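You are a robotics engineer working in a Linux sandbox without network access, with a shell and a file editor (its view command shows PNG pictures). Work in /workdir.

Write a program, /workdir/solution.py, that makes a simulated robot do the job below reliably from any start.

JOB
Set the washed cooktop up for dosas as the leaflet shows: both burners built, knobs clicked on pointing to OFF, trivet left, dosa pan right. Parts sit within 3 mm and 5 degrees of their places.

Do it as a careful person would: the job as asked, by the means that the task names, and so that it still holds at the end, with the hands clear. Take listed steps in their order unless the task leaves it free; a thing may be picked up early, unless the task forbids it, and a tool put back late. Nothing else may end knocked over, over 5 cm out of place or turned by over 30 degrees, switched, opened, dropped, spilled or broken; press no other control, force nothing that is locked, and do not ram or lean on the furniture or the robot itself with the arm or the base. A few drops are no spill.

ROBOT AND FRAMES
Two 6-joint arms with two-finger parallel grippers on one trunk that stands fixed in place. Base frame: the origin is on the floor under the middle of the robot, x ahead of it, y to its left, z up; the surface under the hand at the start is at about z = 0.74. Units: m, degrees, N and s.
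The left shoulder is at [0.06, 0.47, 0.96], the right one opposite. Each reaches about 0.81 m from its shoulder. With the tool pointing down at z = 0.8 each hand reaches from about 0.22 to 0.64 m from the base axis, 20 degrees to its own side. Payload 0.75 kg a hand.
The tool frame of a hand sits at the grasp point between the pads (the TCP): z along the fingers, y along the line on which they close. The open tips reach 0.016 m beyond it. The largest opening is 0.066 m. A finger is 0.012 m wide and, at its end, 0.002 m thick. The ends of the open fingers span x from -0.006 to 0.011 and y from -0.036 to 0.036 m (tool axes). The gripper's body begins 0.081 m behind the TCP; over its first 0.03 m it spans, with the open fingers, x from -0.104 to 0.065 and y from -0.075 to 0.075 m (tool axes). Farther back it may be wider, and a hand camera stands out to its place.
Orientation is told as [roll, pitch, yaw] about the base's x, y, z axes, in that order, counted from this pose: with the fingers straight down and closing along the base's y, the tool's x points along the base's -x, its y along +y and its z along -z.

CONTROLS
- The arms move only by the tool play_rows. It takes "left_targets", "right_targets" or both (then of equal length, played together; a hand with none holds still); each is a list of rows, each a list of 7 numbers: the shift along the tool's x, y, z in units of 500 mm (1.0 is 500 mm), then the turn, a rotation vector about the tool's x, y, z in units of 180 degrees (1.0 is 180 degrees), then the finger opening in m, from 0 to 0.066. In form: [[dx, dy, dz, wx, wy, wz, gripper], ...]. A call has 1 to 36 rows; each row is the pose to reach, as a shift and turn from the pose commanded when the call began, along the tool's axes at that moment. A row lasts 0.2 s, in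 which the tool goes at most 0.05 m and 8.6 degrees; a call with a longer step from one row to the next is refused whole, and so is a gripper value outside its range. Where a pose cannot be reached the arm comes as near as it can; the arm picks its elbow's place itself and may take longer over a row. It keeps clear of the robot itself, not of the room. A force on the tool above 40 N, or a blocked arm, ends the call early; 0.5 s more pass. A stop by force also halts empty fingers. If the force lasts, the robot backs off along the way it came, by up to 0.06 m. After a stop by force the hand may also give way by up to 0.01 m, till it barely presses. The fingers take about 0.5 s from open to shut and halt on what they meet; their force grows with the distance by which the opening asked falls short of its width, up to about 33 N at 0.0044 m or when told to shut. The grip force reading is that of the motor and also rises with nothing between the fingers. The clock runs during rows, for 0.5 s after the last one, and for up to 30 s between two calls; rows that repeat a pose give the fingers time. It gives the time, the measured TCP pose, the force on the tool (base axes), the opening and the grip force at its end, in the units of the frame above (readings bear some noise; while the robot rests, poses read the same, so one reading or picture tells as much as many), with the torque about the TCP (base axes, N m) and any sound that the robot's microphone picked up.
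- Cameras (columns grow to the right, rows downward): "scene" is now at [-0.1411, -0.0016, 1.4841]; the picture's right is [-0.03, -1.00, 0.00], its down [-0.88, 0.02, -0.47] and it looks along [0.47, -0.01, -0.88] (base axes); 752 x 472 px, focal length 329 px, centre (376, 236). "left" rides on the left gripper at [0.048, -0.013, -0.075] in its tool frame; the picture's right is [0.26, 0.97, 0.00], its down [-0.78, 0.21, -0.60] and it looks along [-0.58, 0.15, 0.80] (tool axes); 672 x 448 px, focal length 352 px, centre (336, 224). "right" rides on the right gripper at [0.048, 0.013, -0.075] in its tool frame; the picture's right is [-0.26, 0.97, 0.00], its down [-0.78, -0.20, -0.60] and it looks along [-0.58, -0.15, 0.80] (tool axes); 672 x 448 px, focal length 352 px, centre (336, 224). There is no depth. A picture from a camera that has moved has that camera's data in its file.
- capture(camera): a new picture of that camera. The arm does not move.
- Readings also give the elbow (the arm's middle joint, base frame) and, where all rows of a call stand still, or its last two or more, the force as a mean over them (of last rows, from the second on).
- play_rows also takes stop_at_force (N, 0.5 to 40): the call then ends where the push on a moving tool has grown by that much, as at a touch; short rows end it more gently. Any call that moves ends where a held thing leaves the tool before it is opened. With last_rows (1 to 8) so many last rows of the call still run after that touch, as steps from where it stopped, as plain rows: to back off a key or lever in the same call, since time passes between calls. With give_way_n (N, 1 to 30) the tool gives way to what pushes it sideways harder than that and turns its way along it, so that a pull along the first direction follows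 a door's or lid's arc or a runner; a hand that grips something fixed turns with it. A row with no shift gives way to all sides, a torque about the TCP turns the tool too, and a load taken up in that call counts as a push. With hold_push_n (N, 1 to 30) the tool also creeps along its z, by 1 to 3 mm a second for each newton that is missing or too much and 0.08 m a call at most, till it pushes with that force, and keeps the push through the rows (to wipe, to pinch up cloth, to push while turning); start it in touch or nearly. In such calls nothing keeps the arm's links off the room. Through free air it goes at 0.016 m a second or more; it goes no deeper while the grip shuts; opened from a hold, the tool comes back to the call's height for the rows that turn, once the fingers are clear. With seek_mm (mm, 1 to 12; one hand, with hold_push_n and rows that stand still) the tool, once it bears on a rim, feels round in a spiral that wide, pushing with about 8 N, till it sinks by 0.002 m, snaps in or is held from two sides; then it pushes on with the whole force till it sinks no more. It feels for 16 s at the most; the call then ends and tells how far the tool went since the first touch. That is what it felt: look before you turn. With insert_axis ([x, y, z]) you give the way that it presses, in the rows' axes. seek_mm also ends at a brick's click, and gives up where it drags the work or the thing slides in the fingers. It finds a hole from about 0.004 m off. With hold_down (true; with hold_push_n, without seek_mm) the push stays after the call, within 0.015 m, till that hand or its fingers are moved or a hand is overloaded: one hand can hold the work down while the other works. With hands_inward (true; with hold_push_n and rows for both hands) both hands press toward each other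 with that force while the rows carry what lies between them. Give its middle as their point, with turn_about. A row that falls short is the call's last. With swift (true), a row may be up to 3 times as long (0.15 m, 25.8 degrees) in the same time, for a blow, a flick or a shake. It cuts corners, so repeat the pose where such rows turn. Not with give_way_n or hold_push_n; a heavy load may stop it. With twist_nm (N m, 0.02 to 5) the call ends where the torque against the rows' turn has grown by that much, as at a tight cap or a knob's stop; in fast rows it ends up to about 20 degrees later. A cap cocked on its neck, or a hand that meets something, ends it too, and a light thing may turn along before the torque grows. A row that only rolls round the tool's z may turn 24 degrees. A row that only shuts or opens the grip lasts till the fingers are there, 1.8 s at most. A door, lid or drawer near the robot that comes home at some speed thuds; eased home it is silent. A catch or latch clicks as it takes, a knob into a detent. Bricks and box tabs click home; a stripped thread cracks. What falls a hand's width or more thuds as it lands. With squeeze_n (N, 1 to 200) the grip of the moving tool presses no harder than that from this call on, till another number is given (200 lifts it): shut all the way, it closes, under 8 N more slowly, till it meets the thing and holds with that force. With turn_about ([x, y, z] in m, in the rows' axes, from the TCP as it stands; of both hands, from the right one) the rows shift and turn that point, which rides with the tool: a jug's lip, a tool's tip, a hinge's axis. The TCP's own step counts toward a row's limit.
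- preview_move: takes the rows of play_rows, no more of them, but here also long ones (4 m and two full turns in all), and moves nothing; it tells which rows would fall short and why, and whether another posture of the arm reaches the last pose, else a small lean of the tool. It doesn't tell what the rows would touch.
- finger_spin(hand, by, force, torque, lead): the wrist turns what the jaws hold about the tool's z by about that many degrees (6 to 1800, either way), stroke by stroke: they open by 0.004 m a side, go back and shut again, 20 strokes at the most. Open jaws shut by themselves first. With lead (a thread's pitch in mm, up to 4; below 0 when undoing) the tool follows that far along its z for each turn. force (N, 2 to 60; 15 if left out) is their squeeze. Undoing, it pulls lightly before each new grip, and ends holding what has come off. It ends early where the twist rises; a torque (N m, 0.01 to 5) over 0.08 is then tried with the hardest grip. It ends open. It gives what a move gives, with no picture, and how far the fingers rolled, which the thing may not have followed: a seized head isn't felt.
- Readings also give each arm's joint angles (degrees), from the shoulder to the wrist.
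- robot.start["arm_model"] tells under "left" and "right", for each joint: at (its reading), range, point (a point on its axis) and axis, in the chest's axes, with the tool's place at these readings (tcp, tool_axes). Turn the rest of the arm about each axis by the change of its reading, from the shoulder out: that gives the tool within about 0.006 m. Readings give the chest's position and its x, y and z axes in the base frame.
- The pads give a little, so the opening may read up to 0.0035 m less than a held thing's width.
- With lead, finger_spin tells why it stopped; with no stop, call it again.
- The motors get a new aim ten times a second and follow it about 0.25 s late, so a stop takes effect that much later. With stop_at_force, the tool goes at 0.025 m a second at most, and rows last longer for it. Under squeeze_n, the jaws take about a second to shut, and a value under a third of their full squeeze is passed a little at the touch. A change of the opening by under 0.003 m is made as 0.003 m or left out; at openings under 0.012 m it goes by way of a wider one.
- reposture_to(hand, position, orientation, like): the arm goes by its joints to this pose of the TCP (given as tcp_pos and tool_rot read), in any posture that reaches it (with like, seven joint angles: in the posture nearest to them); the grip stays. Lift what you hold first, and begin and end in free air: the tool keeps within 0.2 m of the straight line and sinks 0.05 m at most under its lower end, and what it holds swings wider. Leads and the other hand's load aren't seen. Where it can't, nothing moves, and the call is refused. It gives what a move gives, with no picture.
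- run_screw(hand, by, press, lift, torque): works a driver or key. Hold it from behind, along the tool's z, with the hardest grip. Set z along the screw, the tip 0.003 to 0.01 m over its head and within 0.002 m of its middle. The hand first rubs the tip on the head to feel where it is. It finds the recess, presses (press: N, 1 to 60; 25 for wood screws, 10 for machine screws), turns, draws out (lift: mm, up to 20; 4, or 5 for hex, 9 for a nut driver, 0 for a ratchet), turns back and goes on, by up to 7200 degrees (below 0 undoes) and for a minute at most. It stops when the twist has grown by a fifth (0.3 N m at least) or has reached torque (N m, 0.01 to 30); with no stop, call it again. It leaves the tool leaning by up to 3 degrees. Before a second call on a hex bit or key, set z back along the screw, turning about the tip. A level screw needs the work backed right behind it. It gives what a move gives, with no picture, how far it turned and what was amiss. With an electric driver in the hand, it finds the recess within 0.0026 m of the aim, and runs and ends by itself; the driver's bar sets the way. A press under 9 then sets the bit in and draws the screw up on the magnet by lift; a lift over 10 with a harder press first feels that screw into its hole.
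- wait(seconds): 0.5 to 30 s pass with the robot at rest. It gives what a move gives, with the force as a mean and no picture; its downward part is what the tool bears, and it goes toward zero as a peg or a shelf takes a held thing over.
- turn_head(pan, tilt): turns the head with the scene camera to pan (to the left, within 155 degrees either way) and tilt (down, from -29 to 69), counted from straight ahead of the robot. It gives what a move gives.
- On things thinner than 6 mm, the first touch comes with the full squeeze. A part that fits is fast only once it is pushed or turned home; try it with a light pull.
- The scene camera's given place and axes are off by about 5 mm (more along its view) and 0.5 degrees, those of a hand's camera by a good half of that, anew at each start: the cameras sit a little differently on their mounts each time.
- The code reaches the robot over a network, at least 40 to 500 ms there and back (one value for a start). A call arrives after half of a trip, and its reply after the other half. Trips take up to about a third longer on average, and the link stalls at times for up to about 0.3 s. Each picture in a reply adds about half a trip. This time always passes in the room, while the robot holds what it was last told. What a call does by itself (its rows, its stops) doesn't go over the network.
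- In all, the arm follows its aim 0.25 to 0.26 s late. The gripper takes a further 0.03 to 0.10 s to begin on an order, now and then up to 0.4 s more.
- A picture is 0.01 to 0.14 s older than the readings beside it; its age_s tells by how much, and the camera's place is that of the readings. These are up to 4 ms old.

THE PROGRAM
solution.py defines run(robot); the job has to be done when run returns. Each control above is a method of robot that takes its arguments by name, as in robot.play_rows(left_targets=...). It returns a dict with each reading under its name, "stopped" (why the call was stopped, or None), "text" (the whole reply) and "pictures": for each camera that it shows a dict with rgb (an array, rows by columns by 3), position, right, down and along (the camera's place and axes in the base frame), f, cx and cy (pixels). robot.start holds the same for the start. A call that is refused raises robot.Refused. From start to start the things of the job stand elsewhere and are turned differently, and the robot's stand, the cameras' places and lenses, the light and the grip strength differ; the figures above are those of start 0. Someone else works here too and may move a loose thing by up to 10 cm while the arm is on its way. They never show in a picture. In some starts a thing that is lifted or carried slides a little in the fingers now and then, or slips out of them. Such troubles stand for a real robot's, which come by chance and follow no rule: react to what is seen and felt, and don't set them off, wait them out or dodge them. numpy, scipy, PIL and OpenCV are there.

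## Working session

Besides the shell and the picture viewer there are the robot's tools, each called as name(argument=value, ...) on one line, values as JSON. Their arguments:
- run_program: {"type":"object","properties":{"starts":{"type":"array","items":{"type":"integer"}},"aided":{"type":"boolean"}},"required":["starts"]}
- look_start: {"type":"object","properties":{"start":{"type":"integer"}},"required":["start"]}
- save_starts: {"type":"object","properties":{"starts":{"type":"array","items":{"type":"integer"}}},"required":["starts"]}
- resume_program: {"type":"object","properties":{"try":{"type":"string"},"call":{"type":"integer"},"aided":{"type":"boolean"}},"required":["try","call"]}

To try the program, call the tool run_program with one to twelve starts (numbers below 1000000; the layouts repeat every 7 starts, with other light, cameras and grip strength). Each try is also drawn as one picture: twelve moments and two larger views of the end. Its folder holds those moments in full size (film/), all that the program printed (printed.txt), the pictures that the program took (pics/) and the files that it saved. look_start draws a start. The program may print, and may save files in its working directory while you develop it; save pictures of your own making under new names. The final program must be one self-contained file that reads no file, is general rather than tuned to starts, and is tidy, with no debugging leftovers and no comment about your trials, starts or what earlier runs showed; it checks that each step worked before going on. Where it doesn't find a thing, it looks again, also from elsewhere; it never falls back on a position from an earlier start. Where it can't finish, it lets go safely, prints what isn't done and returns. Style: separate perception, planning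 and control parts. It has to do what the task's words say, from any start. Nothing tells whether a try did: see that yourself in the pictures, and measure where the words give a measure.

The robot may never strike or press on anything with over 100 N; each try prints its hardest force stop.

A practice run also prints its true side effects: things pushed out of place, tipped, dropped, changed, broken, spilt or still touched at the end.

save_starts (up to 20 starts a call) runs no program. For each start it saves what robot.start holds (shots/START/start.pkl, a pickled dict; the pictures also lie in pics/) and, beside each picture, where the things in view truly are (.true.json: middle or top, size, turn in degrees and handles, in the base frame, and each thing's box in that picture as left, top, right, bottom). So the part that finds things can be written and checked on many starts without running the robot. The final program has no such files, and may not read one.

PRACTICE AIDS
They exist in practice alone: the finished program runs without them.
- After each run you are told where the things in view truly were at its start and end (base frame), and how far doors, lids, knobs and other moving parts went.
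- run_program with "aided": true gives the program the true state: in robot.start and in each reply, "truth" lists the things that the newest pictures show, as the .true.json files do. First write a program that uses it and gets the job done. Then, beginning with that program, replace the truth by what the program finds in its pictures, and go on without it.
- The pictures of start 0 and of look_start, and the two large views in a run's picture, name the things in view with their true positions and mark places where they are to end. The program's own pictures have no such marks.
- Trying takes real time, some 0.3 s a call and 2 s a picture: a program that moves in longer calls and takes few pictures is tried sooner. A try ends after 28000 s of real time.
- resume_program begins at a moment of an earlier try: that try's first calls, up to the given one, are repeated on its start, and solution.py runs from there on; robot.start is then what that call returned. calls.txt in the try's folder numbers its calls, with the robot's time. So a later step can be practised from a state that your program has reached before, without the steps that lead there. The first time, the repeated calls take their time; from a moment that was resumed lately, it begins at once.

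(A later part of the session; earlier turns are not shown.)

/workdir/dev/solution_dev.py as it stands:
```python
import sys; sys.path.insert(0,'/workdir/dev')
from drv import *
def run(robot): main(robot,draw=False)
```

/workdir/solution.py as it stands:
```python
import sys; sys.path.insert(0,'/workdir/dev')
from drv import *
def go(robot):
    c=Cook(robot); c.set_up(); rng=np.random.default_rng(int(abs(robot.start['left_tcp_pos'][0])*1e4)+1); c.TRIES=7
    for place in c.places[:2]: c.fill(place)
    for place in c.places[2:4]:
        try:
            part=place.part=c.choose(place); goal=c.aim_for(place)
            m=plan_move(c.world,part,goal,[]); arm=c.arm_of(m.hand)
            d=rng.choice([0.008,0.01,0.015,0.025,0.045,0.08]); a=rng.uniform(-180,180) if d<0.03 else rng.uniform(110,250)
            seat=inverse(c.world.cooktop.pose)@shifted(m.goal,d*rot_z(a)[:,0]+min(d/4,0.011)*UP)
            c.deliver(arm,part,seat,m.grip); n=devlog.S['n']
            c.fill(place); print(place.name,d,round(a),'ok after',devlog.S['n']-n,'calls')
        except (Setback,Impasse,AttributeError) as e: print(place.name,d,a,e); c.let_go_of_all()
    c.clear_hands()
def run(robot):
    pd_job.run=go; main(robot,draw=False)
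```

```bash
cd /workdir; cat dev/pd_job.py; cat dev/drv.py; cat dev/build.py
```

```text
from pc_pan import *  #dev

# ======================================================================================
# The job.
# ======================================================================================


@dataclass(eq=False)
class Place:
    """Where the leaflet wants a part: on which side (1 is left), and its pose in the cooktop's frame."""
    kind: type
    side: int
    x: float
    z: float
    yaw: float
    part: Thing = None
    pushes: int = 0

    @property
    def seat(self):
        return flat_pose(self.x, self.side * Cooktop.BURNER_Y, self.z, self.yaw)

    @property
    def name(self):
        return ("left " if self.side > 0 else "right ") + self.kind.name


def leaflet():
    """The places in the leaflet's order."""
    steps = ((Cup, (1, -1), 0, -0.0699, 0), (Tray, (1, -1), 0, -0.0109, 0), (Crown, (1, -1), 0, -0.004, 0),
             (Knob, (1, -1), Cooktop.DIAL_X, 0.004, 0), (Support, (-1, 1), 0, 0.001, 45),
             (Trivet, (1,), 0, 0.0283, -90), (Pan, (-1,), 0, 0.0323, -65))
    return [Place(kind, side, x, z, yaw) for kind, sides, x, z, yaw in steps for side in sides]


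# Shares of what the job allows. Parts that others are put on may still be nudged, so they need more margin.
AIMED_MISFIT = {Cup: 0.85, Tray: 0.52, Crown: 0.85, Knob: 0.85, Support: 0.7, Trivet: 0.78, Pan: 0.8}


class Cook(PanHandler):
    TRIES = 12
    STOPOVER_X = -0.148

    def __init__(self, robot):
        self.places = leaflet()
        super().__init__(robot, [place.kind() for place in sorted(self.places, key=lambda place: -place.kind().radius)])

    def below(self, place, kind):
        return next(other for other in self.places if other.kind is kind and other.side == place.side)

    def misfit(self, place):
        """How far the part is from its place, as a share of what the job allows. Heights are seen less well."""
        miss, period = inverse(self.world.cooktop.pose @ place.seat) @ place.part.pose, place.kind.period
        yaw = wrap(yaw_of(miss), period) if period else 0
        distance = math.hypot(*miss[:2, 3], max(abs(miss[2, 3]) - 0.5 * MM, 0))
        return max(distance / (3 * MM), lean_of(miss) / 5, abs(yaw) / 5)

    def close_by(self, place):
        return norm((place.part.pose - self.world.cooktop.pose @ place.seat)[:3, 3]) < 0.11

    def choose(self, place):
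        """The free part of the right kind that lies farthest to the place's side."""
        free = [part for part in self.world.parts if isinstance(part.shape, place.kind) and part not in self.seated]
        for _ in range(2):
            if any(part.pose is None for part in free):
                self.survey(free)
        free = [part for part in free if part.pose is not None]
        if not free:
            raise Impasse(f"no {place.kind.name} is to be found")
        near = [part for part in free if norm((part.pose - self.world.cooktop.pose @ place.seat)[:2, 3]) < 0.03]
        return near[0] if near else max(free, key=lambda part: place.side * part.pose[1, 3])

    def aim_for(self, place):
        """The place's pose. A support goes down close round its tray: it gives way a little to a tray that is
        nearly in the middle, and pushes back one that isn't."""
        goal = self.world.cooktop.pose @ place.seat
        if place.kind is Support:
            off = (self.below(place, Tray).part.pose - goal)[:3, 3] * [1, 1, 0]
            return shifted(goal, (0.3 if norm(off) < 1.9 * MM else -0.3) * off)
        return goal

    def ways(self, place, goal):
        """The ways to move a part toward its goal, the gentlest first, each as a method and its plan."""
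        world, part, period = self.world, place.part, place.kind.period
        if place.kind is Tray and self.close_by(place):
            place.pushes += 1
            if norm((part.pose - goal)[:2, 3]) < 5.5 * MM and place.pushes < 5:
                yield self.centre, plan_adjustment(world, part, goal)
            place.pushes = 0
            yield self.reseat, plan_reseating(world, part, goal)
        elif place.kind in (Knob, Support, Trivet) and self.misfit(place) < 2.7:
            yield self.adjust, plan_adjustment(world, part, goal)
        stopovers = [world.cooktop.pose @ flat_pose(self.STOPOVER_X, 0, 0, yaw)
                     for yaw in range(0, period or 1, max(15, period // 12))]
        yield self.deliver, plan_move(world, part, goal, stopovers)

    def bring(self, place):
        """Makes one move that brings the part to its place, or nearer to it."""
        part, cooktop, goal = place.part, self.world.cooktop.pose, self.aim_for(place)
        if place.kind is Pan:
            return (self.adjust_pan if part.pose[2, 3] > cooktop[2, 3] else self.move_pan)(part, goal)
        for method, move in self.ways(place, goal):
            if move is not None:
                log("=====", place.name, move.hand.name, "" if method == self.deliver else "adjust", method.__name__, "tilt", 180 - lean_of(move.grip.taking[0]), 180 - lean_of(move.grip.leaving[0]), "w", move.grip.width / MM, "cost", move.cost, "goal", (inverse(cooktop) @ move.goal)[:3, 3] / MM, yaw_of(inverse(cooktop) @ move.goal))  #dev
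                return method(self.arm_of(move.hand), part, inverse(cooktop) @ move.goal, move.grip)
        self.miss(part)
        raise Setback(f"no grip on the {part.shape.name} is in reach")

    def deliver(self, arm, part, seat, grip):
        """Takes a part and puts it on its seat, trying again while the hand still has it. At last it is laid aside,
        unless it is a tray, which would be hard to pick up there."""
        self.take(arm, part, grip)
        aside = [] if isinstance(part.shape, Tray) else [flat_pose(self.STOPOVER_X, 0, 0, yaw_of(seat))]
        for seat in [seat] * 3 + aside:
            try:
                return self.put(arm, part, seat, grip)
            except Setback as setback:
                log("SETBACK in put", setback, arm.gap / MM)  #dev
                if part.holder is None:
                    raise
                self.link.call("wait", seconds=0.5)
                if not self.holds(arm, grip):
                    if norm((arm.tool @ part.pose - self.world.cooktop.pose @ seat)[:3, 3]) > 0.03:
                        raise
                    return self.let_go(arm, part, seat, grip)
                arm.load = WEIGHT[type(part.shape)]
                arm.glide(shifted(arm.tool, 0.02 * UP), SLOW)
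                self.world.loosen(part, slack(part.pose, *PLAY[type(part.shape)]))
        raise Setback(f"the {part.shape.name} doesn't go onto its place")

    def sits(self, place, allowed):
        """Looks whether the part is in its place, and a support's tray still is."""
        view = self.verify(place.part)
        log_misfit(self, place)  #dev
        if place.kind is Knob:
            return place.part in self.clicked
        if place.kind is Support:
            tray = self.below(place, Tray)
            self.world.loosen(tray.part, leeway(tray.kind, (2, 2, 0), 0, 0))
            self.world.observe(view, tray.part)
            log_misfit(self, tray)  #dev
            return max(self.misfit(place), self.misfit(tray)) < allowed
        return self.misfit(place) < allowed

    def accept(self, place):
        """Cups and crowns serve as landmarks from now on; their sockets leave them little play."""
        self.seated.add(place.part)
        if place.kind in (Cup, Crown):
            seat = self.world.cooktop.pose @ place.seat
            where = shifted(seat, (place.part.pose - seat)[:3, 3] * [0.5, 0.5, 0])
            self.world.put(place.part, where, leeway(place.kind, (0.35, 0.35, 0.05), 0.05, 0))

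    def fill(self, place):
        """Works on a place until its part is seen to sit there. The longer that takes, the less margin is asked."""
        allowed = AIMED_MISFIT[place.kind]
        for _ in range(self.TRIES):
            try:
                place.part = self.choose(place)
                if self.close_by(place):
                    if self.sits(place, allowed):
                        return self.accept(place)
                    allowed = min(allowed + 0.05, 0.92)
                self.bring(place)
            except Setback as setback:
                log("SETBACK", setback)  #dev
                self.let_go_of_all()
        raise Impasse(f"the {place.name} doesn't come to sit in its place")

    def let_go_of_all(self):
        for arm in self.arms:
            self.back_off(arm)

    def set_up(self):
        self.find_cooktop()
        for arm in self.arms:
            self.calibrate(arm)
        self.survey(self.world.parts)

    def recheck(self, place):
        """Looks at a part again after the work on the others, and puts it right if it has been moved."""
        with suppress(Setback):
            self.verify(place.part)
            log_misfit(self, place)  #dev
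        if place.part.pose is None or self.misfit(place) > 0.92:
            self.seated.discard(place.part)
            self.fill(place)

    def work(self):
        for place in self.places:
            checkpoint(self)  #dev
            if place.part not in self.seated:
                self.fill(place)
        self.recheck(next(place for place in self.places if place.kind is Trivet))

    def clear_hands(self):
        self.let_go_of_all()
        for arm in self.arms:
            with suppress(Setback):
                self.park(arm)

    def left_undone(self):
        return [place.name for place in self.places if place.part not in self.seated or self.misfit(place) > 1]


def run(robot):
    cook = Cook(robot)
    try:
        cook.set_up()
        cook.work()
    except Exception as trouble:
        print("Stopped:", trouble)
        import traceback; log(traceback.format_exc())  #dev
    if cook.world.cooktop.pose is not None:
        cook.clear_hands()
    undone = cook.left_undone()
    print("Not in place: " + ", ".join(undone) if undone else "The cooktop is set up for dosas.")
from pd_job import *
import pd_job,devlog,pickle,traceback
def main(robot,resume=None,go=None,draw=True):
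    devlog.S.update(f=open('log.txt','w'),keep=True,draw=draw); pickle.dump(robot.start,open('start.pkl','wb'))
    try:
        if resume: (go or Cook.work)(devlog.resumed(robot,*resume))
        else: pd_job.run(robot)
    except Exception: print(traceback.format_exc()[-300:]); log(traceback.format_exc())
    log_save()
"""Concatenates the dev parts into one file."""
import glob,re,sys,os
HEAD='''"""Sets a washed cooktop up for dosas.

Perception fits outline models of the cooktop and its parts to the pictures, in one filter that also calibrates
the arms and cameras. Planning picks a hand, a grip and a clear path for each part. Control moves the soft arms,
checks every step, and corrects each part until it is seen to sit in its place.
"""
'''
out=[]
for f in sorted(glob.glob('/workdir/dev/p[0-9a-z]*_*.py'),key=lambda f:os.path.basename(f).split('_')[0]):
    lines=[l for l in open(f).read().split('\n') if not l.endswith('#dev')]
    out.append('\n'.join(lines).strip('\n'))
s=HEAD+'\n\n\n'.join(out)+'\n'
open(sys.argv[1] if len(sys.argv)>1 else '/workdir/final.py','w').write(s)
print(len(s.split('\n')),'lines; longest',max(map(len,s.split('\n'))),'; log refs',len(re.findall(r'\blog(_\w+)?\(|U6|checkpoint',s)))
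```

```bash
cd /workdir; cp dev/solution_dev.py solution.py; python3 dev/build.py /workdir/final.py; cat dev/ls_; cat tmp/end.py
```

```text
2799 lines; longest 131 ; log refs 0
#!/bin/bash
# ls_ RUN : setbacks and repeats per try
for d in /workdir/runs/$1*; do echo "== $(basename $d): $(grep -c '=====' $d/log.txt) moves: $(grep -h MISFIT $d/log.txt | awk '{k=$4" "$5" "$6; sub(/\[.*/,"",k); n[k]++; if(!(k in o)){o[k]=++i; nm[i]=k}} END{for(j=1;j<=i;j++) if(n[nm[j]]>1+(nm[j]~/trivet|tray/)) printf "%s x%d; ",nm[j],n[nm[j]]; print ""}' | sed 's/drip //g; s/pan sup/sup/g')"; grep -h "SETBACK\|MISSING\|STOP\|WIDER\|REFUSED\|thud\|Error" $d/log.txt | cut -c1-${3:-120} | head -${2:-8}; done
"true misfits at the end of aided runs"
import pickle,sys,glob,numpy as np,re
for run in sys.argv[1:]:
  for d in sorted(glob.glob('/workdir/runs/'+run+'*'),key=lambda d:int(d.split('start')[1])):
    L=pickle.load(open(d+'/log.pkl','rb')); st=int(d.split('start')[1]); cx,cy=(635,0) if st%7 in (2,4) else (585,-50)
    last={}
    for n,k,r in L:
        for t in r.get('truth',[]):
            c=np.array(t['centre'])*1000
            if c[2]>790 and t['name']!='leaflet': last[t['name'],c[1]>cy]=t
    out=[]
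    for (name,left),t in sorted(last.items()):
        c=np.array(t['centre'])*1000; g=np.array([cx-(166 if 'knob' in name else 0),cy+(135 if left else -135)]); e=np.hypot(*(c[:2]-g))
        z={'cup':800,'tray':830,'crown':838,'knob':853,'support':850,'trivet':866,'pan':879}[name.split()[-1]]
        if e<30 and (e>1.9 or abs(c[2]-z)>1.1 or t['tilt']>1): out.append('%s%s(%d,%d,%d t%d)'%('L' if left else 'R',name.split()[-1],*np.rint(c[:2]-g),round(c[2]-z),t['tilt']))
    print(st,len(L),'calls',L[-1][2].get('time_s'),'s',*out,open(d+'/printed.txt').read().strip()[-60:].replace('The cooktop is set up for dosas.','ok'))
```

run_program(starts=[57,58,59,60,61,62,63,64,65,66,67,68], aided=true)

```text
start 57: the program ran to its end; ended at 1112 s after 482 calls; force stops 0; side effects: none; picture: runs/077_start57/film.png
truly, at the start (base frame, m): burner cup middle [0.344, 0.085, 0.776], turned -83.0 degrees; washed drip tray middle [0.289, 0.223, 0.747], turned -90.0 degrees; brass burner crown middle [0.353, -0.101, 0.748], turned -107.0 degrees; washed pan support middle [0.608, 0.325, 0.755], turned -50.0 degrees; burner cup middle [0.347, -0.003, 0.776], turned -85.0 degrees; washed drip tray middle [0.308, -0.495, 0.747], turned -98.0 degrees; brass burner crown middle [0.241, -0.068, 0.748], turned -107.0 degrees; washed pan support middle [0.329, 0.466, 0.755], turned -42.0 degrees; washed trivet middle [0.339, -0.311, 0.745], turned -91.0 degrees; washed dosa pan middle [0.62, -0.458, 0.753], turned -3.0 degrees; cooktop knob middle [0.235, 0.076, 0.756], turned -50.0 degrees; cooktop knob middle [0.351, -0.191, 0.756], turned -138.0 degrees
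truly, at the end (base frame, m): burner cup middle [0.586, 0.085, 0.8], turned -118.0 degrees; washed drip tray middle [0.586, 0.085, 0.83], turned -69.0 degrees; washed pan support middle [0.584, -0.186, 0.85], turned -45.0 degrees; washed drip tray middle [0.585, -0.186, 0.83], turned -178.0 degrees; brass burner crown middle [0.586, 0.084, 0.838], turned 7.0 degrees; washed pan support middle [0.586, 0.084, 0.85], turned 135.0 degrees; washed trivet middle [0.586, 0.085, 0.866], turned -90.0 degrees; washed dosa pan middle [0.584, -0.185, 0.879], turned -65.0 degrees; cooktop knob middle [0.419, 0.085, 0.853], turned -90.0 degrees; cooktop knob middle [0.419, -0.185, 0.853], turned -91.0 degrees
The cooktop is set up for dosas.

start 58: the program ran to its end; ended at 1347 s after 551 calls; force stops 0; side effects: none; picture: runs/077_start58/film.png
truly, at the start (base frame, m): burner cup middle [0.385, 0.119, 0.776], turned -100.0 degrees; washed drip tray middle [0.328, 0.26, 0.747], turned -88.0 degrees; brass burner crown middle [0.384, -0.092, 0.748], turned -91.0 degrees; washed pan support middle [0.646, 0.378, 0.755], turned -80.0 degrees; burner cup middle [0.39, 0.034, 0.776], turned -87.0 degrees; washed drip tray middle [0.327, -0.429, 0.747], turned -85.0 degrees; brass burner crown middle [0.261, -0.017, 0.748], turned -84.0 degrees; washed pan support middle [0.396, 0.511, 0.755], turned -36.0 degrees; washed trivet middle [0.314, -0.242, 0.745], turned -110.0 degrees; washed dosa pan middle [0.644, -0.43, 0.753], turned -12.0 degrees; cooktop knob middle [0.3, 0.107, 0.756], turned -21.0 degrees; cooktop knob middle [0.289, -0.121, 0.756], turned -160.0 degrees
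truly, at the end (base frame, m): burner cup middle [0.635, 0.134, 0.8], turned -130.0 degrees; washed drip tray middle [0.636, 0.139, 0.83], turned 65.0 degrees; brass burner crown middle [0.635, -0.135, 0.838], turned -30.0 degrees; washed pan support middle [0.636, -0.134, 0.85], turned -136.0 degrees; burner cup middle [0.635, -0.135, 0.8], turned -67.0 degrees; washed drip tray middle [0.636, -0.134, 0.83], turned -35.0 degrees; brass burner crown middle [0.636, 0.134, 0.838], turned 24.0 degrees; washed pan support middle [0.636, 0.134, 0.852], turned 135.0 degrees; washed trivet middle [0.314, -0.242, 0.745], turned -110.0 degrees; washed dosa pan middle [0.644, -0.43, 0.753], turned -12.0 degrees; cooktop knob middle [0.469, 0.135, 0.853], turned -89.0 degrees; cooktop knob middle [0.469, -0.135, 0.853], turned -91.0 degrees
Stopped: the left pan support doesn't come to sit in its place
Not in place: left drip tray, left pan support, left trivet, right dosa pan

start 59: the program ran to its end; ended at 1206 s after 494 calls; force stops 0; side effects: none; picture: runs/077_start59/film.png
truly, at the start (base frame, m): burner cup middle [0.32, 0.06, 0.776], turned -89.0 degrees; washed drip tray middle [0.28, 0.222, 0.747], turned -91.0 degrees; brass burner crown middle [0.354, -0.118, 0.748], turned -124.0 degrees; washed pan support middle [0.704, 0.391, 0.755], turned -58.0 degrees; burner cup middle [0.351, -0.016, 0.777], turned -91.0 degrees; washed drip tray middle [0.287, -0.525, 0.747], turned -97.0 degrees; brass burner crown middle [0.229, -0.074, 0.748], turned -80.0 degrees; washed pan support middle [0.37, 0.474, 0.755], turned -35.0 degrees; washed trivet middle [0.28, -0.293, 0.745], turned -90.0 degrees; washed dosa pan middle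 [0.615, -0.484, 0.753], turned -16.0 degrees; cooktop knob middle [0.237, 0.041, 0.756], turned -27.0 degrees; cooktop knob middle [0.232, -0.176, 0.756], turned -172.0 degrees
truly, at the end (base frame, m): burner cup middle [0.585, 0.085, 0.8], turned -112.0 degrees; washed drip tray middle [0.584, 0.085, 0.83], turned -72.0 degrees; washed pan support middle [0.583, -0.186, 0.852], turned -135.0 degrees; washed drip tray middle [0.585, -0.186, 0.83], turned -67.0 degrees; brass burner crown middle [0.585, 0.085, 0.838], turned 37.0 degrees; washed pan support middle [0.584, 0.084, 0.85], turned 135.0 degrees; washed trivet middle [0.585, 0.085, 0.866], turned -89.0 degrees; washed dosa pan middle [0.585, -0.185, 0.88], turned -65.0 degrees; cooktop knob middle [0.419, 0.085, 0.853], turned -90.0 degrees; cooktop knob middle [0.419, -0.185, 0.853], turned -90.0 degrees
The cooktop is set up for dosas.

start 60: the program ran to its end; ended at 1232 s after 443 calls; force stops 0; side effects: none; picture: runs/077_start60/film.png
truly, at the start (base frame, m): burner cup middle [0.372, 0.129, 0.776], turned -101.0 degrees; washed drip tray middle [0.322, 0.268, 0.747], turned -90.0 degrees; brass burner crown middle [0.375, -0.067, 0.748], turned -125.0 degrees; washed pan support middle [0.702, 0.396, 0.755], turned -62.0 degrees; burner cup middle [0.375, 0.034, 0.776], turned -85.0 degrees; washed drip tray middle [0.336, -0.459, 0.747], turned -90.0 degrees; brass burner crown middle [0.288, -0.023, 0.748], turned -95.0 degrees; washed pan support middle [0.4, 0.527, 0.755], turned -42.0 degrees; washed trivet middle [0.293, -0.246, 0.745], turned -95.0 degrees; washed dosa pan middle [0.648, -0.463, 0.753], turned 7.0 degrees; cooktop knob middle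 [0.291, 0.063, 0.756], turned -36.0 degrees; cooktop knob middle [0.272, -0.107, 0.756], turned -175.0 degrees
truly, at the end (base frame, m): burner cup middle [0.635, 0.135, 0.8], turned -131.0 degrees; washed drip tray middle [0.636, 0.135, 0.83], turned 60.0 degrees; washed pan support middle [0.636, -0.134, 0.85], turned -135.0 degrees; washed drip tray middle [0.636, -0.136, 0.83], turned -20.0 degrees; brass burner crown middle [0.634, 0.135, 0.838], turned -42.0 degrees; washed pan support middle [0.635, 0.135, 0.85], turned 135.0 degrees; washed trivet middle [0.636, 0.136, 0.866], turned -88.0 degrees; washed dosa pan middle [0.636, -0.136, 0.879], turned -66.0 degrees; cooktop knob middle [0.469, 0.135, 0.853], turned -89.0 degrees; cooktop knob middle [0.469, -0.135, 0.853], turned -91.0 degrees
The cooktop is set up for dosas.

start 61: the program ran to its end; ended at 1245 s after 436 calls; force stops 1, the hardest at 40 N; side effects: none; picture: runs/077_start61/film.png
truly, at the start (base frame, m): burner cup middle [0.348, 0.085, 0.776], turned -108.0 degrees; washed drip tray middle [0.288, 0.23, 0.747], turned -90.0 degrees; brass burner crown middle [0.341, -0.128, 0.748], turned -126.0 degrees; washed pan support middle [0.613, 0.321, 0.755], turned -93.0 degrees; burner cup middle [0.327, -0.003, 0.776], turned -108.0 degrees; washed drip tray middle [0.299, -0.509, 0.747], turned -105.0 degrees; brass burner crown middle [0.226, -0.068, 0.748], turned -88.0 degrees; washed pan support middle [0.345, 0.455, 0.755], turned -40.0 degrees; washed trivet middle [0.281, -0.291, 0.745], turned -87.0 degrees; washed dosa pan middle [0.624, -0.47, 0.753], turned -6.0 degrees; cooktop knob middle [0.219, 0.051, 0.756], turned -21.0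 degrees; cooktop knob middle [0.247, -0.145, 0.756], turned 176.0 degrees
truly, at the end (base frame, m): burner cup middle [0.585, 0.085, 0.8], turned -152.0 degrees; washed drip tray middle [0.585, 0.085, 0.83], turned -58.0 degrees; brass burner crown middle [0.585, -0.185, 0.838], turned -126.0 degrees; washed pan support middle [0.588, -0.178, 0.85], turned -146.0 degrees; burner cup middle [0.585, -0.185, 0.8], turned -75.0 degrees; washed drip tray middle [0.586, -0.18, 0.831], turned -82.0 degrees; brass burner crown middle [0.586, 0.084, 0.838], turned 23.0 degrees; washed pan support middle [0.584, 0.084, 0.85], turned 135.0 degrees; washed trivet middle [0.585, 0.085, 0.866], turned -90.0 degrees; washed dosa pan middle [0.25, -0.032, 0.753], turned -82.0 degrees; cooktop knob middle [0.419, 0.085, 0.853], turned -90.0 degrees; cooktop knob middle [0.419, -0.185, 0.853], turned -90.0 degrees
Stopped: the right dosa pan doesn't come to sit in its place
Not in place: right dosa pan

start 62: the program ran to its end; ended at 1129 s after 459 calls; force stops 0; side effects: none; picture: runs/077_start62/film.png
truly, at the start (base frame, m): burner cup middle [0.317, 0.074, 0.776], turned -100.0 degrees; washed drip tray middle [0.285, 0.223, 0.747], turned -89.0 degrees; brass burner crown middle [0.335, -0.155, 0.748], turned -97.0 degrees; washed pan support middle [0.674, 0.35, 0.755], turned -76.0 degrees; burner cup middle [0.337, -0.024, 0.776], turned -91.0 degrees; washed drip tray middle [0.31, -0.475, 0.747], turned -91.0 degrees; brass burner crown middle [0.25, -0.068, 0.748], turned -85.0 degrees; washed pan support middle [0.378, 0.457, 0.755], turned -51.0 degrees; washed trivet middle [0.244, -0.286, 0.745], turned -89.0 degrees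; washed dosa pan middle [0.652, -0.515, 0.753], turned 23.0 degrees; cooktop knob middle [0.232, 0.055, 0.756], turned -71.0 degrees; cooktop knob middle [0.241, -0.171, 0.756], turned -179.0 degrees
truly, at the end (base frame, m): burner cup middle [0.586, 0.085, 0.8], turned -140.0 degrees; washed drip tray middle [0.585, 0.085, 0.83], turned -60.0 degrees; washed pan support middle [0.586, -0.187, 0.85], turned -135.0 degrees; washed drip tray middle [0.585, -0.186, 0.83], turned 77.0 degrees; brass burner crown middle [0.585, 0.085, 0.838], turned 5.0 degrees; washed pan support middle [0.585, 0.084, 0.85], turned 135.0 degrees; washed trivet middle [0.586, 0.085, 0.866], turned -90.0 degrees; washed dosa pan middle [0.586, -0.185, 0.879], turned -65.0 degrees; cooktop knob middle [0.419, 0.085, 0.853], turned -90.0 degrees; cooktop knob middle [0.419, -0.185, 0.853], turned -91.0 degrees
The cooktop is set up for dosas.

start 63: the program ran to its end; ended at 1397 s after 541 calls; force stops 0; side effects: none; picture: runs/077_start63/film.png
truly, at the start (base frame, m): burner cup middle [0.351, 0.064, 0.777], turned -77.0 degrees; washed drip tray middle [0.29, 0.222, 0.747], turned -92.0 degrees; brass burner crown middle [0.352, -0.121, 0.748], turned -120.0 degrees; washed pan support middle [0.586, 0.337, 0.755], turned -59.0 degrees; burner cup middle [0.34, -0.023, 0.776], turned -108.0 degrees; washed drip tray middle [0.32, -0.55, 0.747], turned -99.0 degrees; brass burner crown middle [0.257, -0.075, 0.748], turned -92.0 degrees; washed pan support middle [0.412, 0.473, 0.755], turned -39.0 degrees; washed trivet middle [0.291, -0.299, 0.745], turned -61.0 degrees; washed dosa pan middle [0.672, -0.513, 0.753], turned 2.0 degrees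; cooktop knob middle [0.249, 0.061, 0.756], turned -30.0 degrees; cooktop knob middle [0.232, -0.158, 0.756], turned -165.0 degrees
truly, at the end (base frame, m): burner cup middle [0.585, 0.085, 0.8], turned -128.0 degrees; washed drip tray middle [0.585, 0.085, 0.83], turned -73.0 degrees; washed pan support middle [0.584, -0.185, 0.85], turned -45.0 degrees; washed drip tray middle [0.584, -0.185, 0.83], turned 104.0 degrees; brass burner crown middle [0.584, 0.086, 0.838], turned -25.0 degrees; washed pan support middle [0.585, 0.085, 0.85], turned 135.0 degrees; washed trivet middle [0.586, 0.085, 0.866], turned -90.0 degrees; washed dosa pan middle [0.586, -0.184, 0.879], turned -66.0 degrees; cooktop knob middle [0.419, 0.085, 0.853], turned -90.0 degrees; cooktop knob middle [0.419, -0.185, 0.853], turned -91.0 degrees
The cooktop is set up for dosas.

start 64: the program ran to its end; ended at 1466 s after 513 calls; force stops 0; side effects: none; picture: runs/077_start64/film.png
truly, at the start (base frame, m): burner cup middle [0.344, 0.085, 0.776], turned -83.0 degrees; washed drip tray middle [0.289, 0.223, 0.747], turned -90.0 degrees; brass burner crown middle [0.353, -0.101, 0.748], turned -107.0 degrees; washed pan support middle [0.608, 0.325, 0.755], turned -50.0 degrees; burner cup middle [0.347, -0.003, 0.776], turned -85.0 degrees; washed drip tray middle [0.308, -0.495, 0.747], turned -98.0 degrees; brass burner crown middle [0.241, -0.068, 0.748], turned -107.0 degrees; washed pan support middle [0.329, 0.466, 0.755], turned -42.0 degrees; washed trivet middle [0.339, -0.311, 0.745], turned -91.0 degrees; washed dosa pan middle [0.62, -0.458, 0.753], turned -3.0 degrees; cooktop knob middle [0.235, 0.076, 0.756], turned -50.0 degrees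; cooktop knob middle [0.351, -0.191, 0.756], turned -138.0 degrees
truly, at the end (base frame, m): burner cup middle [0.585, 0.084, 0.8], turned -124.0 degrees; washed drip tray middle [0.585, 0.084, 0.83], turned -70.0 degrees; washed pan support middle [0.584, -0.186, 0.85], turned -45.0 degrees; washed drip tray middle [0.585, -0.186, 0.83], turned 60.0 degrees; brass burner crown middle [0.586, 0.084, 0.838], turned 13.0 degrees; washed pan support middle [0.586, 0.083, 0.85], turned 135.0 degrees; washed trivet middle [0.585, 0.085, 0.866], turned -90.0 degrees; washed dosa pan middle [0.584, -0.186, 0.879], turned -65.0 degrees; cooktop knob middle [0.419, 0.085, 0.853], turned -89.0 degrees; cooktop knob middle [0.419, -0.185, 0.853], turned -90.0 degrees
The cooktop is set up for dosas.

start 65: the program ran to its end; ended at 1186 s after 462 calls; force stops 0; side effects: none; picture: runs/077_start65/film.png
truly, at the start (base frame, m): burner cup middle [0.385, 0.119, 0.776], turned -100.0 degrees; washed drip tray middle [0.328, 0.26, 0.747], turned -88.0 degrees; brass burner crown middle [0.384, -0.092, 0.748], turned -91.0 degrees; washed pan support middle [0.646, 0.378, 0.755], turned -80.0 degrees; burner cup middle [0.39, 0.034, 0.776], turned -87.0 degrees; washed drip tray middle [0.327, -0.429, 0.747], turned -85.0 degrees; brass burner crown middle [0.261, -0.017, 0.748], turned -84.0 degrees; washed pan support middle [0.396, 0.511, 0.755], turned -36.0 degrees; washed trivet middle [0.314, -0.242, 0.745], turned -110.0 degrees; washed dosa pan middle [0.644, -0.43, 0.753], turned -12.0 degrees; cooktop knob middle [0.3, 0.107, 0.756], turned -21.0 degrees; cooktop knob middle [0.289, -0.121, 0.756], turned -160.0 degrees
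truly, at the end (base frame, m): burner cup middle [0.635, 0.135, 0.8], turned -172.0 degrees; washed drip tray middle [0.635, 0.135, 0.83], turned 62.0 degrees; washed pan support middle [0.635, -0.133, 0.85], turned -135.0 degrees; washed drip tray middle [0.635, -0.135, 0.83], turned -38.0 degrees; brass burner crown middle [0.635, 0.136, 0.838], turned 25.0 degrees; washed pan support middle [0.635, 0.135, 0.85], turned 135.0 degrees; washed trivet middle [0.636, 0.136, 0.866], turned -89.0 degrees; washed dosa pan middle [0.636, -0.134, 0.879], turned -65.0 degrees; cooktop knob middle [0.469, 0.135, 0.853], turned -90.0 degrees; cooktop knob middle [0.469, -0.135, 0.853], turned -91.0 degrees
The cooktop is set up for dosas.

start 66: the program ran to its end; ended at 1370 s after 508 calls; force stops 0; side effects: none; picture: runs/077_start66/film.png
truly, at the start (base frame, m): burner cup middle [0.32, 0.06, 0.776], turned -89.0 degrees; washed drip tray middle [0.28, 0.222, 0.747], turned -91.0 degrees; brass burner crown middle [0.354, -0.118, 0.748], turned -124.0 degrees; washed pan support middle [0.704, 0.391, 0.755], turned -58.0 degrees; burner cup middle [0.351, -0.016, 0.777], turned -91.0 degrees; washed drip tray middle [0.287, -0.525, 0.747], turned -97.0 degrees; brass burner crown middle [0.229, -0.074, 0.748], turned -80.0 degrees; washed pan support middle [0.37, 0.474, 0.755], turned -35.0 degrees; washed trivet middle [0.28, -0.293, 0.745], turned -90.0 degrees; washed dosa pan middle [0.615, -0.484, 0.753], turned -16.0 degrees; cooktop knob middle [0.237, 0.041, 0.756], turned -27.0 degrees; cooktop knob middle [0.232, -0.176, 0.756], turned -172.0 degrees
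truly, at the end (base frame, m): burner cup middle [0.585, 0.085, 0.8], turned -109.0 degrees; washed drip tray middle [0.585, 0.084, 0.83], turned -70.0 degrees; washed pan support middle [0.585, -0.187, 0.85], turned -135.0 degrees; washed drip tray middle [0.585, -0.187, 0.83], turned 65.0 degrees; brass burner crown middle [0.585, 0.085, 0.838], turned 39.0 degrees; washed pan support middle [0.585, 0.084, 0.85], turned 135.0 degrees; washed trivet middle [0.585, 0.086, 0.866], turned -90.0 degrees; washed dosa pan middle [0.585, -0.185, 0.879], turned -65.0 degrees; cooktop knob middle [0.419, 0.085, 0.853], turned -89.0 degrees; cooktop knob middle [0.419, -0.185, 0.853], turned -91.0 degrees
The cooktop is set up for dosas.

start 67: the program ran to its end; ended at 1189 s after 420 calls; force stops 0; side effects: none; picture: runs/077_start67/film.png
truly, at the start (base frame, m): burner cup middle [0.372, 0.129, 0.776], turned -101.0 degrees; washed drip tray middle [0.322, 0.268, 0.747], turned -90.0 degrees; brass burner crown middle [0.375, -0.067, 0.748], turned -125.0 degrees; washed pan support middle [0.702, 0.396, 0.755], turned -62.0 degrees; burner cup middle [0.375, 0.034, 0.776], turned -85.0 degrees; washed drip tray middle [0.336, -0.459, 0.747], turned -90.0 degrees; brass burner crown middle [0.288, -0.023, 0.748], turned -95.0 degrees; washed pan support middle [0.4, 0.527, 0.755], turned -42.0 degrees; washed trivet middle [0.293, -0.246, 0.745], turned -95.0 degrees; washed dosa pan middle [0.648, -0.463, 0.753], turned 7.0 degrees; cooktop knob middle [0.291, 0.063, 0.756], turned -36.0 degrees; cooktop knob middle [0.272, -0.107, 0.756], turned -175.0 degrees
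truly, at the end (base frame, m): burner cup middle [0.635, 0.135, 0.8], turned -131.0 degrees; washed drip tray middle [0.634, 0.135, 0.83], turned -118.0 degrees; washed pan support middle [0.635, -0.134, 0.85], turned -136.0 degrees; washed drip tray middle [0.636, -0.135, 0.83], turned -18.0 degrees; brass burner crown middle [0.635, 0.135, 0.838], turned -45.0 degrees; washed pan support middle [0.635, 0.134, 0.85], turned 135.0 degrees; washed trivet middle [0.635, 0.136, 0.866], turned -90.0 degrees; washed dosa pan middle [0.634, -0.135, 0.879], turned -65.0 degrees; cooktop knob middle [0.469, 0.135, 0.853], turned -90.0 degrees; cooktop knob middle [0.469, -0.135, 0.853], turned -90.0 degrees
The cooktop is set up for dosas.

start 68: the program ran to its end; ended at 1141 s after 450 calls; force stops 0; side effects: none; picture: runs/077_start68/film.png
truly, at the start (base frame, m): burner cup middle [0.348, 0.085, 0.776], turned -108.0 degrees; washed drip tray middle [0.288, 0.23, 0.747], turned -90.0 degrees; brass burner crown middle [0.341, -0.128, 0.748], turned -126.0 degrees; washed pan support middle [0.613, 0.321, 0.755], turned -93.0 degrees; burner cup middle [0.327, -0.003, 0.776], turned -108.0 degrees; washed drip tray middle [0.299, -0.509, 0.747], turned -105.0 degrees; brass burner crown middle [0.226, -0.068, 0.748], turned -88.0 degrees; washed pan support middle [0.345, 0.455, 0.755], turned -40.0 degrees; washed trivet middle [0.281, -0.291, 0.745], turned -87.0 degrees; washed dosa pan middle [0.624, -0.47, 0.753], turned -6.0 degrees; cooktop knob middle [0.219, 0.051, 0.756], turned -21.0 degrees; cooktop knob middle [0.247, -0.145, 0.756], turned 176.0 degrees
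truly, at the end (base frame, m): burner cup middle [0.586, 0.085, 0.8], turned -148.0 degrees; washed drip tray middle [0.585, 0.085, 0.83], turned -70.0 degrees; washed pan support middle [0.585, -0.187, 0.85], turned -135.0 degrees; washed drip tray middle [0.585, -0.187, 0.83], turned -65.0 degrees; brass burner crown middle [0.585, 0.084, 0.838], turned 32.0 degrees; washed pan support middle [0.586, 0.085, 0.85], turned 135.0 degrees; washed trivet middle [0.586, 0.085, 0.866], turned -90.0 degrees; washed dosa pan middle [0.585, -0.185, 0.879], turned -66.0 degrees; cooktop knob middle [0.419, 0.085, 0.853], turned -90.0 degrees; cooktop knob middle [0.419, -0.185, 0.853], turned -90.0 degrees
The cooktop is set up for dosas.
```

```bash
cd /workdir; python3 tmp/end.py 077; dev/ls_ 077 10 130
```

```text
57 482 calls 1111.5 s ok
58 551 calls 1347.4 s Ltray(1,4,0 t0) Lsupport(1,-1,2 t1) eft drip tray, left pan support, left trivet, right dosa pan
59 494 calls 1205.5 s Rsupport(-2,-1,2 t1) ok
60 443 calls 1232.2 s ok
61 436 calls 1244.8 s Rtray(1,5,1 t1) Rsupport(3,7,0 t0) oesn't come to sit in its place
Not in place: right dosa pan
62 459 calls 1128.8 s Rsupport(1,-2,0 t0) ok
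63 541 calls 1396.5 s ok
64 513 calls 1465.9 s Lsupport(1,-2,0 t0) ok
65 462 calls 1185.8 s Rsupport(0,2,0 t0) ok
66 508 calls 1370.1 s Rtray(0,-2,0 t0) Rsupport(0,-2,0 t0) ok
67 420 calls 1188.9 s ok
68 450 calls 1141.1 s Rtray(0,-2,0 t0) Rsupport(0,-2,0 t0) ok
== 077_start57: 14 moves: right knob  x2; right dosa pan x2; 
[41 130s] WIDER burner cup 0
[386 892s] WIDER dosa pan 0
== 077_start58: 26 moves: left tray x14; right tray x4; left support x11; 
== 077_start59: 16 moves: left tray x3; right tray x3; right knob  x2; 
[255 659s] WIDER knob 0
== 077_start60: 14 moves: left tray x3; 
== 077_start61: 16 moves: left tray x3; left support x2; 
[37 143s] MISSING burner cup [351.22  86.19 741.62]
[37 143s] SETBACK the burner cup is not where it was
[424 1205s] STOP play_rows stopped in row 29 (left hand): the held thing left the tool; the commanded pose is now the measured one
[427 1212s] STOP play_rows stopped in row 21 (right hand): the force on the tool passed its limit at 40 N (the readings are from a
[428 1214s] MISSING dosa pan [ 285.5  -148.82 1015.08]
[428 1214s] SETBACK the pan is not between the fingers
[435 1238s] SETBACK the pan can't be brought within reach of both hands
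[435 1238s] SETBACK the pan can't be brought within reach of both hands
[435 1238s] SETBACK the pan can't be brought within reach of both hands
[435 1238s] SETBACK the pan can't be brought within reach of both hands
== 077_start62: 16 moves: left tray x4; 
[78 222s] MISSING drip tray [283.55 223.   741.18]
[78 222s] SETBACK the drip tray is not where it was
== 077_start63: 19 moves: left tray x3; right tray x5; 
[375 955s] SETBACK in put the hand is blocked 16.1
[400 1010s] STOP play_rows stopped in row 8 (left hand): the held thing left the tool; the commanded pose is now the measured one
[401 1011s] SETBACK stopped in row 8 (left hand): the held thing left the tool; the commanded pose is now the measured one
[401 1011s] MISSING trivet [447.18 -51.73 881.34]
[415 1060s] STOP play_rows stopped in row 9 (left hand): the held thing left the tool; the commanded pose is now the measured one
[416 1060s] SETBACK stopped in row 9 (left hand): the held thing left the tool; the commanded pose is now the measured one
[416 1060s] MISSING trivet [447.49 -50.94 884.42]
== 077_start64: 16 moves: left tray x3; right tray x3; right knob  x2; right dosa pan x2; 
== 077_start65: 16 moves: right tray x4; 
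[40 133s] STOP play_rows stopped in row 8 (left hand): the held thing left the tool; the commanded pose is now the measured one
[41 134s] SETBACK in put stopped in row 8 (left hand): the held thing left the tool; the commanded pose is now the measured one 0
[42 135s] SETBACK stopped in row 8 (left hand): the held thing left the tool; the commanded pose is now the measured one
[42 135s] MISSING burner cup [383.91 119.26 861.83]
== 077_start66: 17 moves: left tray x3; right tray x3; right knob  x2; right dosa pan x2; 
[188 552s] MISSING burner crown [ 352.55 -118.69  739.07]
[188 552s] SETBACK the burner crown is not where it was
== 077_start67: 14 moves: 
[76 245s] MISSING drip tray [318.86 268.54 742.06]
[76 245s] SETBACK the drip tray is not where it was
== 077_start68: 15 moves: left tray x3; 
```

```bash
cd /workdir; grep -n "=====\|MISFIT\|SETBACK\|STOP" runs/077_start58/log.txt | cut -c1-200 | tail -50; echo; grep -n "=====\|MISFIT\|SETBACK\|STOP" runs/077_start61/log.txt | cut -c1-200 | tail -40
```

```text
318:[156 437s] ===== right drip tray right adjust centre tilt 30 30 w 66 cost 2.45 goal [   0.  -135.   -10.9] 0
351:[173 482s] MISFIT right drip tray [4.3  1.54 0.79] lean 0.25 yaw 0
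353:[173 482s] ===== right drip tray right adjust centre tilt 30 30 w 66 cost 2.45 goal [   0.  -135.   -10.9] 0
386:[190 526s] MISFIT right drip tray [1.56 0.59 0.74] lean 0.31 yaw 0
389:[190 526s] ===== left burner crown left  deliver tilt 30 30 w 56.8 cost 2.47 goal [ -0. 135.  -4.] 110
424:[211 580s] MISFIT left burner crown [ 0.74 -0.74  1.39] lean 0.0425 yaw 0
427:[211 580s] ===== right burner crown right  deliver tilt 30 30 w 56.8 cost 2.16 goal [   0. -135.   -4.] 60
462:[232 632s] MISFIT right burner crown [1.06 0.09 0.29] lean 0.672 yaw 0
465:[232 632s] ===== left knob left  deliver tilt 0 0 w 12 cost 0.653 goal [-165.7  135.     4. ] 0
510:[262 701s] MISFIT left knob [-0.33 -0.1   0.61] lean 0.0987 yaw 0.907
513:[262 701s] ===== right knob right  deliver tilt 0 0 w 12 cost 0.653 goal [-165.7 -135.     4. ] 0
563:[293 768s] MISFIT right knob [-0.49  0.24  0.86] lean 0.447 yaw -1.05
566:[293 768s] ===== right pan support left  deliver tilt 12 12 w 53.5 cost 9.58 goal [-148.    0.    0.] -15
604:[314 817s] ===== right pan support right  deliver tilt 30 30 w 53.5 cost 2.45 goal [   0.47 -134.82    1.  ] -45
650:[338 873s] MISFIT right pan support [ 1.75 -0.12  0.42] lean 0.159 yaw -0.614
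653:[338 873s] MISFIT right drip tray [1.62 0.78 1.11] lean 0.411 yaw 0
656:[338 873s] ===== left pan support left  deliver tilt 30 30 w 53.5 cost 2.64 goal [  0.53 134.85   1.  ] -135
698:[361 932s] MISFIT left pan support [-1.02  0.51  0.15] lean 0.169 yaw 0.245
701:[361 932s] MISFIT left drip tray [ 2.21 -0.48  0.69] lean 0.256 yaw 0
703:[361 932s] ===== left pan support left adjust adjust tilt 30 30 w 53.5 cost 2.27 goal [ -0.66 135.15   1.  ] -135
727:[377 966s] MISFIT left pan support [-0.7   0.69  0.09] lean 0.104 yaw 0.0254
730:[377 966s] MISFIT left drip tray [ 2.23 -0.51  0.6 ] lean 0.243 yaw 0
732:[377 966s] ===== left pan support left adjust adjust tilt 30 30 w 53.5 cost 2.25 goal [ -0.67 135.15   1.  ] -135
758:[394 1004s] MISFIT left pan support [-0.49  1.64  2.03] lean 1.23 yaw 0.622
761:[394 1004s] MISFIT left drip tray [-3.43  4.65  0.4 ] lean 0.569 yaw 0
763:[394 1004s] ===== left pan support left adjust adjust tilt 30 30 w 53.5 cost 2.07 goal [  1.03 133.6    1.  ] -135
789:[411 1042s] MISFIT left pan support [ 0.13 -1.85  1.4 ] lean 0.793 yaw 0.449
792:[411 1042s] MISFIT left drip tray [-2.44  3.73  0.45] lean 0.425 yaw 0
794:[411 1042s] ===== left pan support left adjust adjust tilt 30 30 w 53.5 cost 2.18 goal [  0.73 133.88   1.  ] -135
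816:[426 1075s] MISFIT left pan support [ 0.33 -0.72  1.36] lean 0.807 yaw 0.181
819:[426 1075s] MISFIT left drip tray [-3.68  5.13  0.46] lean 0.484 yaw 0
821:[426 1075s] ===== left pan support left adjust adjust tilt 30 30 w 53.5 cost 2.12 goal [  1.1  133.46   1.  ] -135
853:[446 1118s] MISFIT left pan support [ 0.17 -1.56  1.24] lean 0.686 yaw 0.584
856:[446 1118s] MISFIT left drip tray [-1.86  4.18  0.51] lean 0.405 yaw 0
858:[446 1118s] ===== left pan support left adjust adjust tilt 30 30 w 53.5 cost 2.15 goal [  0.56 133.75   1.  ] -135
892:[467 1163s] MISFIT left pan support [-1.1  -1.42  1.18] lean 0.674 yaw 0.0577
895:[467 1163s] MISFIT left drip tray [-1.68  4.22  0.55] lean 0.356 yaw 0
897:[467 1163s] ===== left pan support left adjust adjust tilt 30 30 w 53.5 cost 2.1 goal [  0.5  133.74   1.  ] -135
923:[484 1200s] MISFIT left pan support [-0.4  -0.49  1.11] lean 0.634 yaw 0.0179
926:[484 1200s] MISFIT left drip tray [0.   4.43 0.56] lean 0.37 yaw 0
928:[484 1200s] ===== left pan support left adjust adjust tilt 30 30 w 53.5 cost 2.36 goal [ -0.   133.67   1.  ] -135
950:[499 1233s] MISFIT left pan support [-0.34 -1.37  1.02] lean 0.637 yaw 0.0274
953:[499 1233s] MISFIT left drip tray [0.95 4.08 0.58] lean 0.371 yaw 0
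955:[499 1233s] ===== left pan support left adjust adjust tilt 30 30 w 53.5 cost 2.35 goal [ -0.29 133.78   1.  ] -135
977:[514 1266s] MISFIT left pan support [-0.72 -1.16  1.19] lean 0.656 yaw 0.0784
980:[514 1266s] MISFIT left drip tray [0.71 4.26 0.59] lean 0.344 yaw 0
982:[514 1266s] ===== left pan support left adjust adjust tilt 30 30 w 53.5 cost 2.37 goal [ -0.21 133.72   1.  ] -135
1008:[531 1302s] MISFIT left pan support [-1.2  -1.27  1.13] lean 0.688 yaw -0.0394
1011:[531 1302s] MISFIT left drip tray [0.38 4.1  0.59] lean 0.361 yaw 0
1013:[531 1302s] ===== left pan support left adjust adjust tilt 30 30 w 53.5 cost 2.37 goal [ -0.11 133.77   1.  ] -135

193:[80 261s] ===== left drip tray left  deliver tilt 5 32.2 w 43 cost 6.1 goal [  0.  135.  -10.9] 30
231:[104 331s] MISFIT left drip tray [0.18 1.47 0.34] lean 0.124 yaw 0
234:[104 331s] ===== right drip tray right  deliver tilt 0 25.3 w 43 cost 1.55 goal [  -0.  -135.   -10.9] 30
273:[128 399s] MISFIT right drip tray [ 0.49 -0.08  0.71] lean 0.228 yaw 0
276:[128 399s] ===== left burner crown left  deliver tilt 25 25 w 56.8 cost 3.46 goal [  0. 135.  -4.] 110
311:[149 458s] MISFIT left burner crown [ 1.44 -0.61  0.27] lean 0.889 yaw 0
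314:[149 458s] ===== right burner crown right  deliver tilt 20 20 w 56.8 cost 1.29 goal [   0. -135.   -4.] 0
351:[171 515s] MISFIT right burner crown [-0.1   0.49  1.21] lean 0.129 yaw 0
354:[171 515s] ===== left knob right  deliver tilt 20 20 w 42 cost 15.4 goal [-148.   -0.   -0.] -60
387:[190 569s] ===== left knob left  deliver tilt 24 24 w 12 cost 1.94 goal [-165.7  135.     4. ] 0
435:[220 639s] MISFIT left knob [-0.67 -0.48  0.69] lean 0.69 yaw 0.359
438:[220 639s] ===== right knob right  deliver tilt 0 0 w 12 cost 0.653 goal [-165.7 -135.     4. ] 0
477:[246 701s] MISFIT right knob [-0.71 -0.45  0.43] lean 0.385 yaw -0.117
480:[246 701s] ===== right pan support left  deliver tilt 18 18 w 53.5 cost 7.86 goal [-148.   -0.    0.] -15
510:[263 746s] ===== right pan support right  deliver tilt 0 0 w 53.5 cost 0.653 goal [   0.15 -135.02    1.  ] -45
555:[287 805s] MISFIT right pan support [-0.04 -0.19  0.22] lean 0.0543 yaw 0.00383
558:[287 805s] MISFIT right drip tray [ 0.36 -0.11  0.9 ] lean 0.227 yaw 0
561:[287 805s] ===== left pan support left  deliver tilt 24 24 w 53.5 cost 2.17 goal [  0.06 135.44   1.  ] -135
601:[309 868s] MISFIT left pan support [-0.74 -1.17  1.42] lean 0.58 yaw 0.505
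604:[309 868s] MISFIT left drip tray [ 0.38  2.1  -0.1 ] lean 0.302 yaw 0
606:[309 868s] ===== left pan support left adjust adjust tilt 24 24 w 53.5 cost 2.06 goal [ -0.12 134.37   1.  ] -135
634:[327 911s] MISFIT left pan support [-1.04  0.31  0.36] lean 0.111 yaw 0.125
637:[327 911s] MISFIT left drip tray [-0.2  -0.08  0.28] lean 0.411 yaw 0
640:[327 911s] ===== left trivet right  deliver tilt 8 8 w 17 cost 9.25 goal [-148.   -0.    0.] -120
674:[346 965s] ===== left trivet left  deliver tilt 24 24 w 17 cost 1.63 goal [  0.  135.   28.3] -90
714:[369 1031s] MISFIT left trivet [ 0.08 -0.23  0.54] lean 0.156 yaw 0.203
791:[424 1205s] STOP play_rows stopped in row 29 (left hand): the held thing left the tool; the commanded pose is now the measured one
792:[427 1212s] STOP play_rows stopped in row 21 (right hand): the force on the tool passed its limit at 40 N (the readings are from after the stop); the commanded pose is now the measured one
794:[428 1214s] SETBACK the pan is not between the fingers
807:[435 1238s] SETBACK the pan can't be brought within reach of both hands
810:[435 1238s] SETBACK the pan can't be brought within reach of both hands
813:[435 1238s] SETBACK the pan can't be brought within reach of both hands
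816:[435 1238s] SETBACK the pan can't be brought within reach of both hands
819:[435 1238s] SETBACK the pan can't be brought within reach of both hands
822:[435 1238s] SETBACK the pan can't be brought within reach of both hands
825:[435 1238s] SETBACK the pan can't be brought within reach of both hands
828:[435 1238s] SETBACK the pan can't be brought within reach of both hands
831:[435 1238s] SETBACK the pan can't be brought within reach of both hands
834:[435 1238s] SETBACK the pan can't be brought within reach of both hands
837:[435 1238s] SETBACK the pan can't be brought within reach of both hands
```

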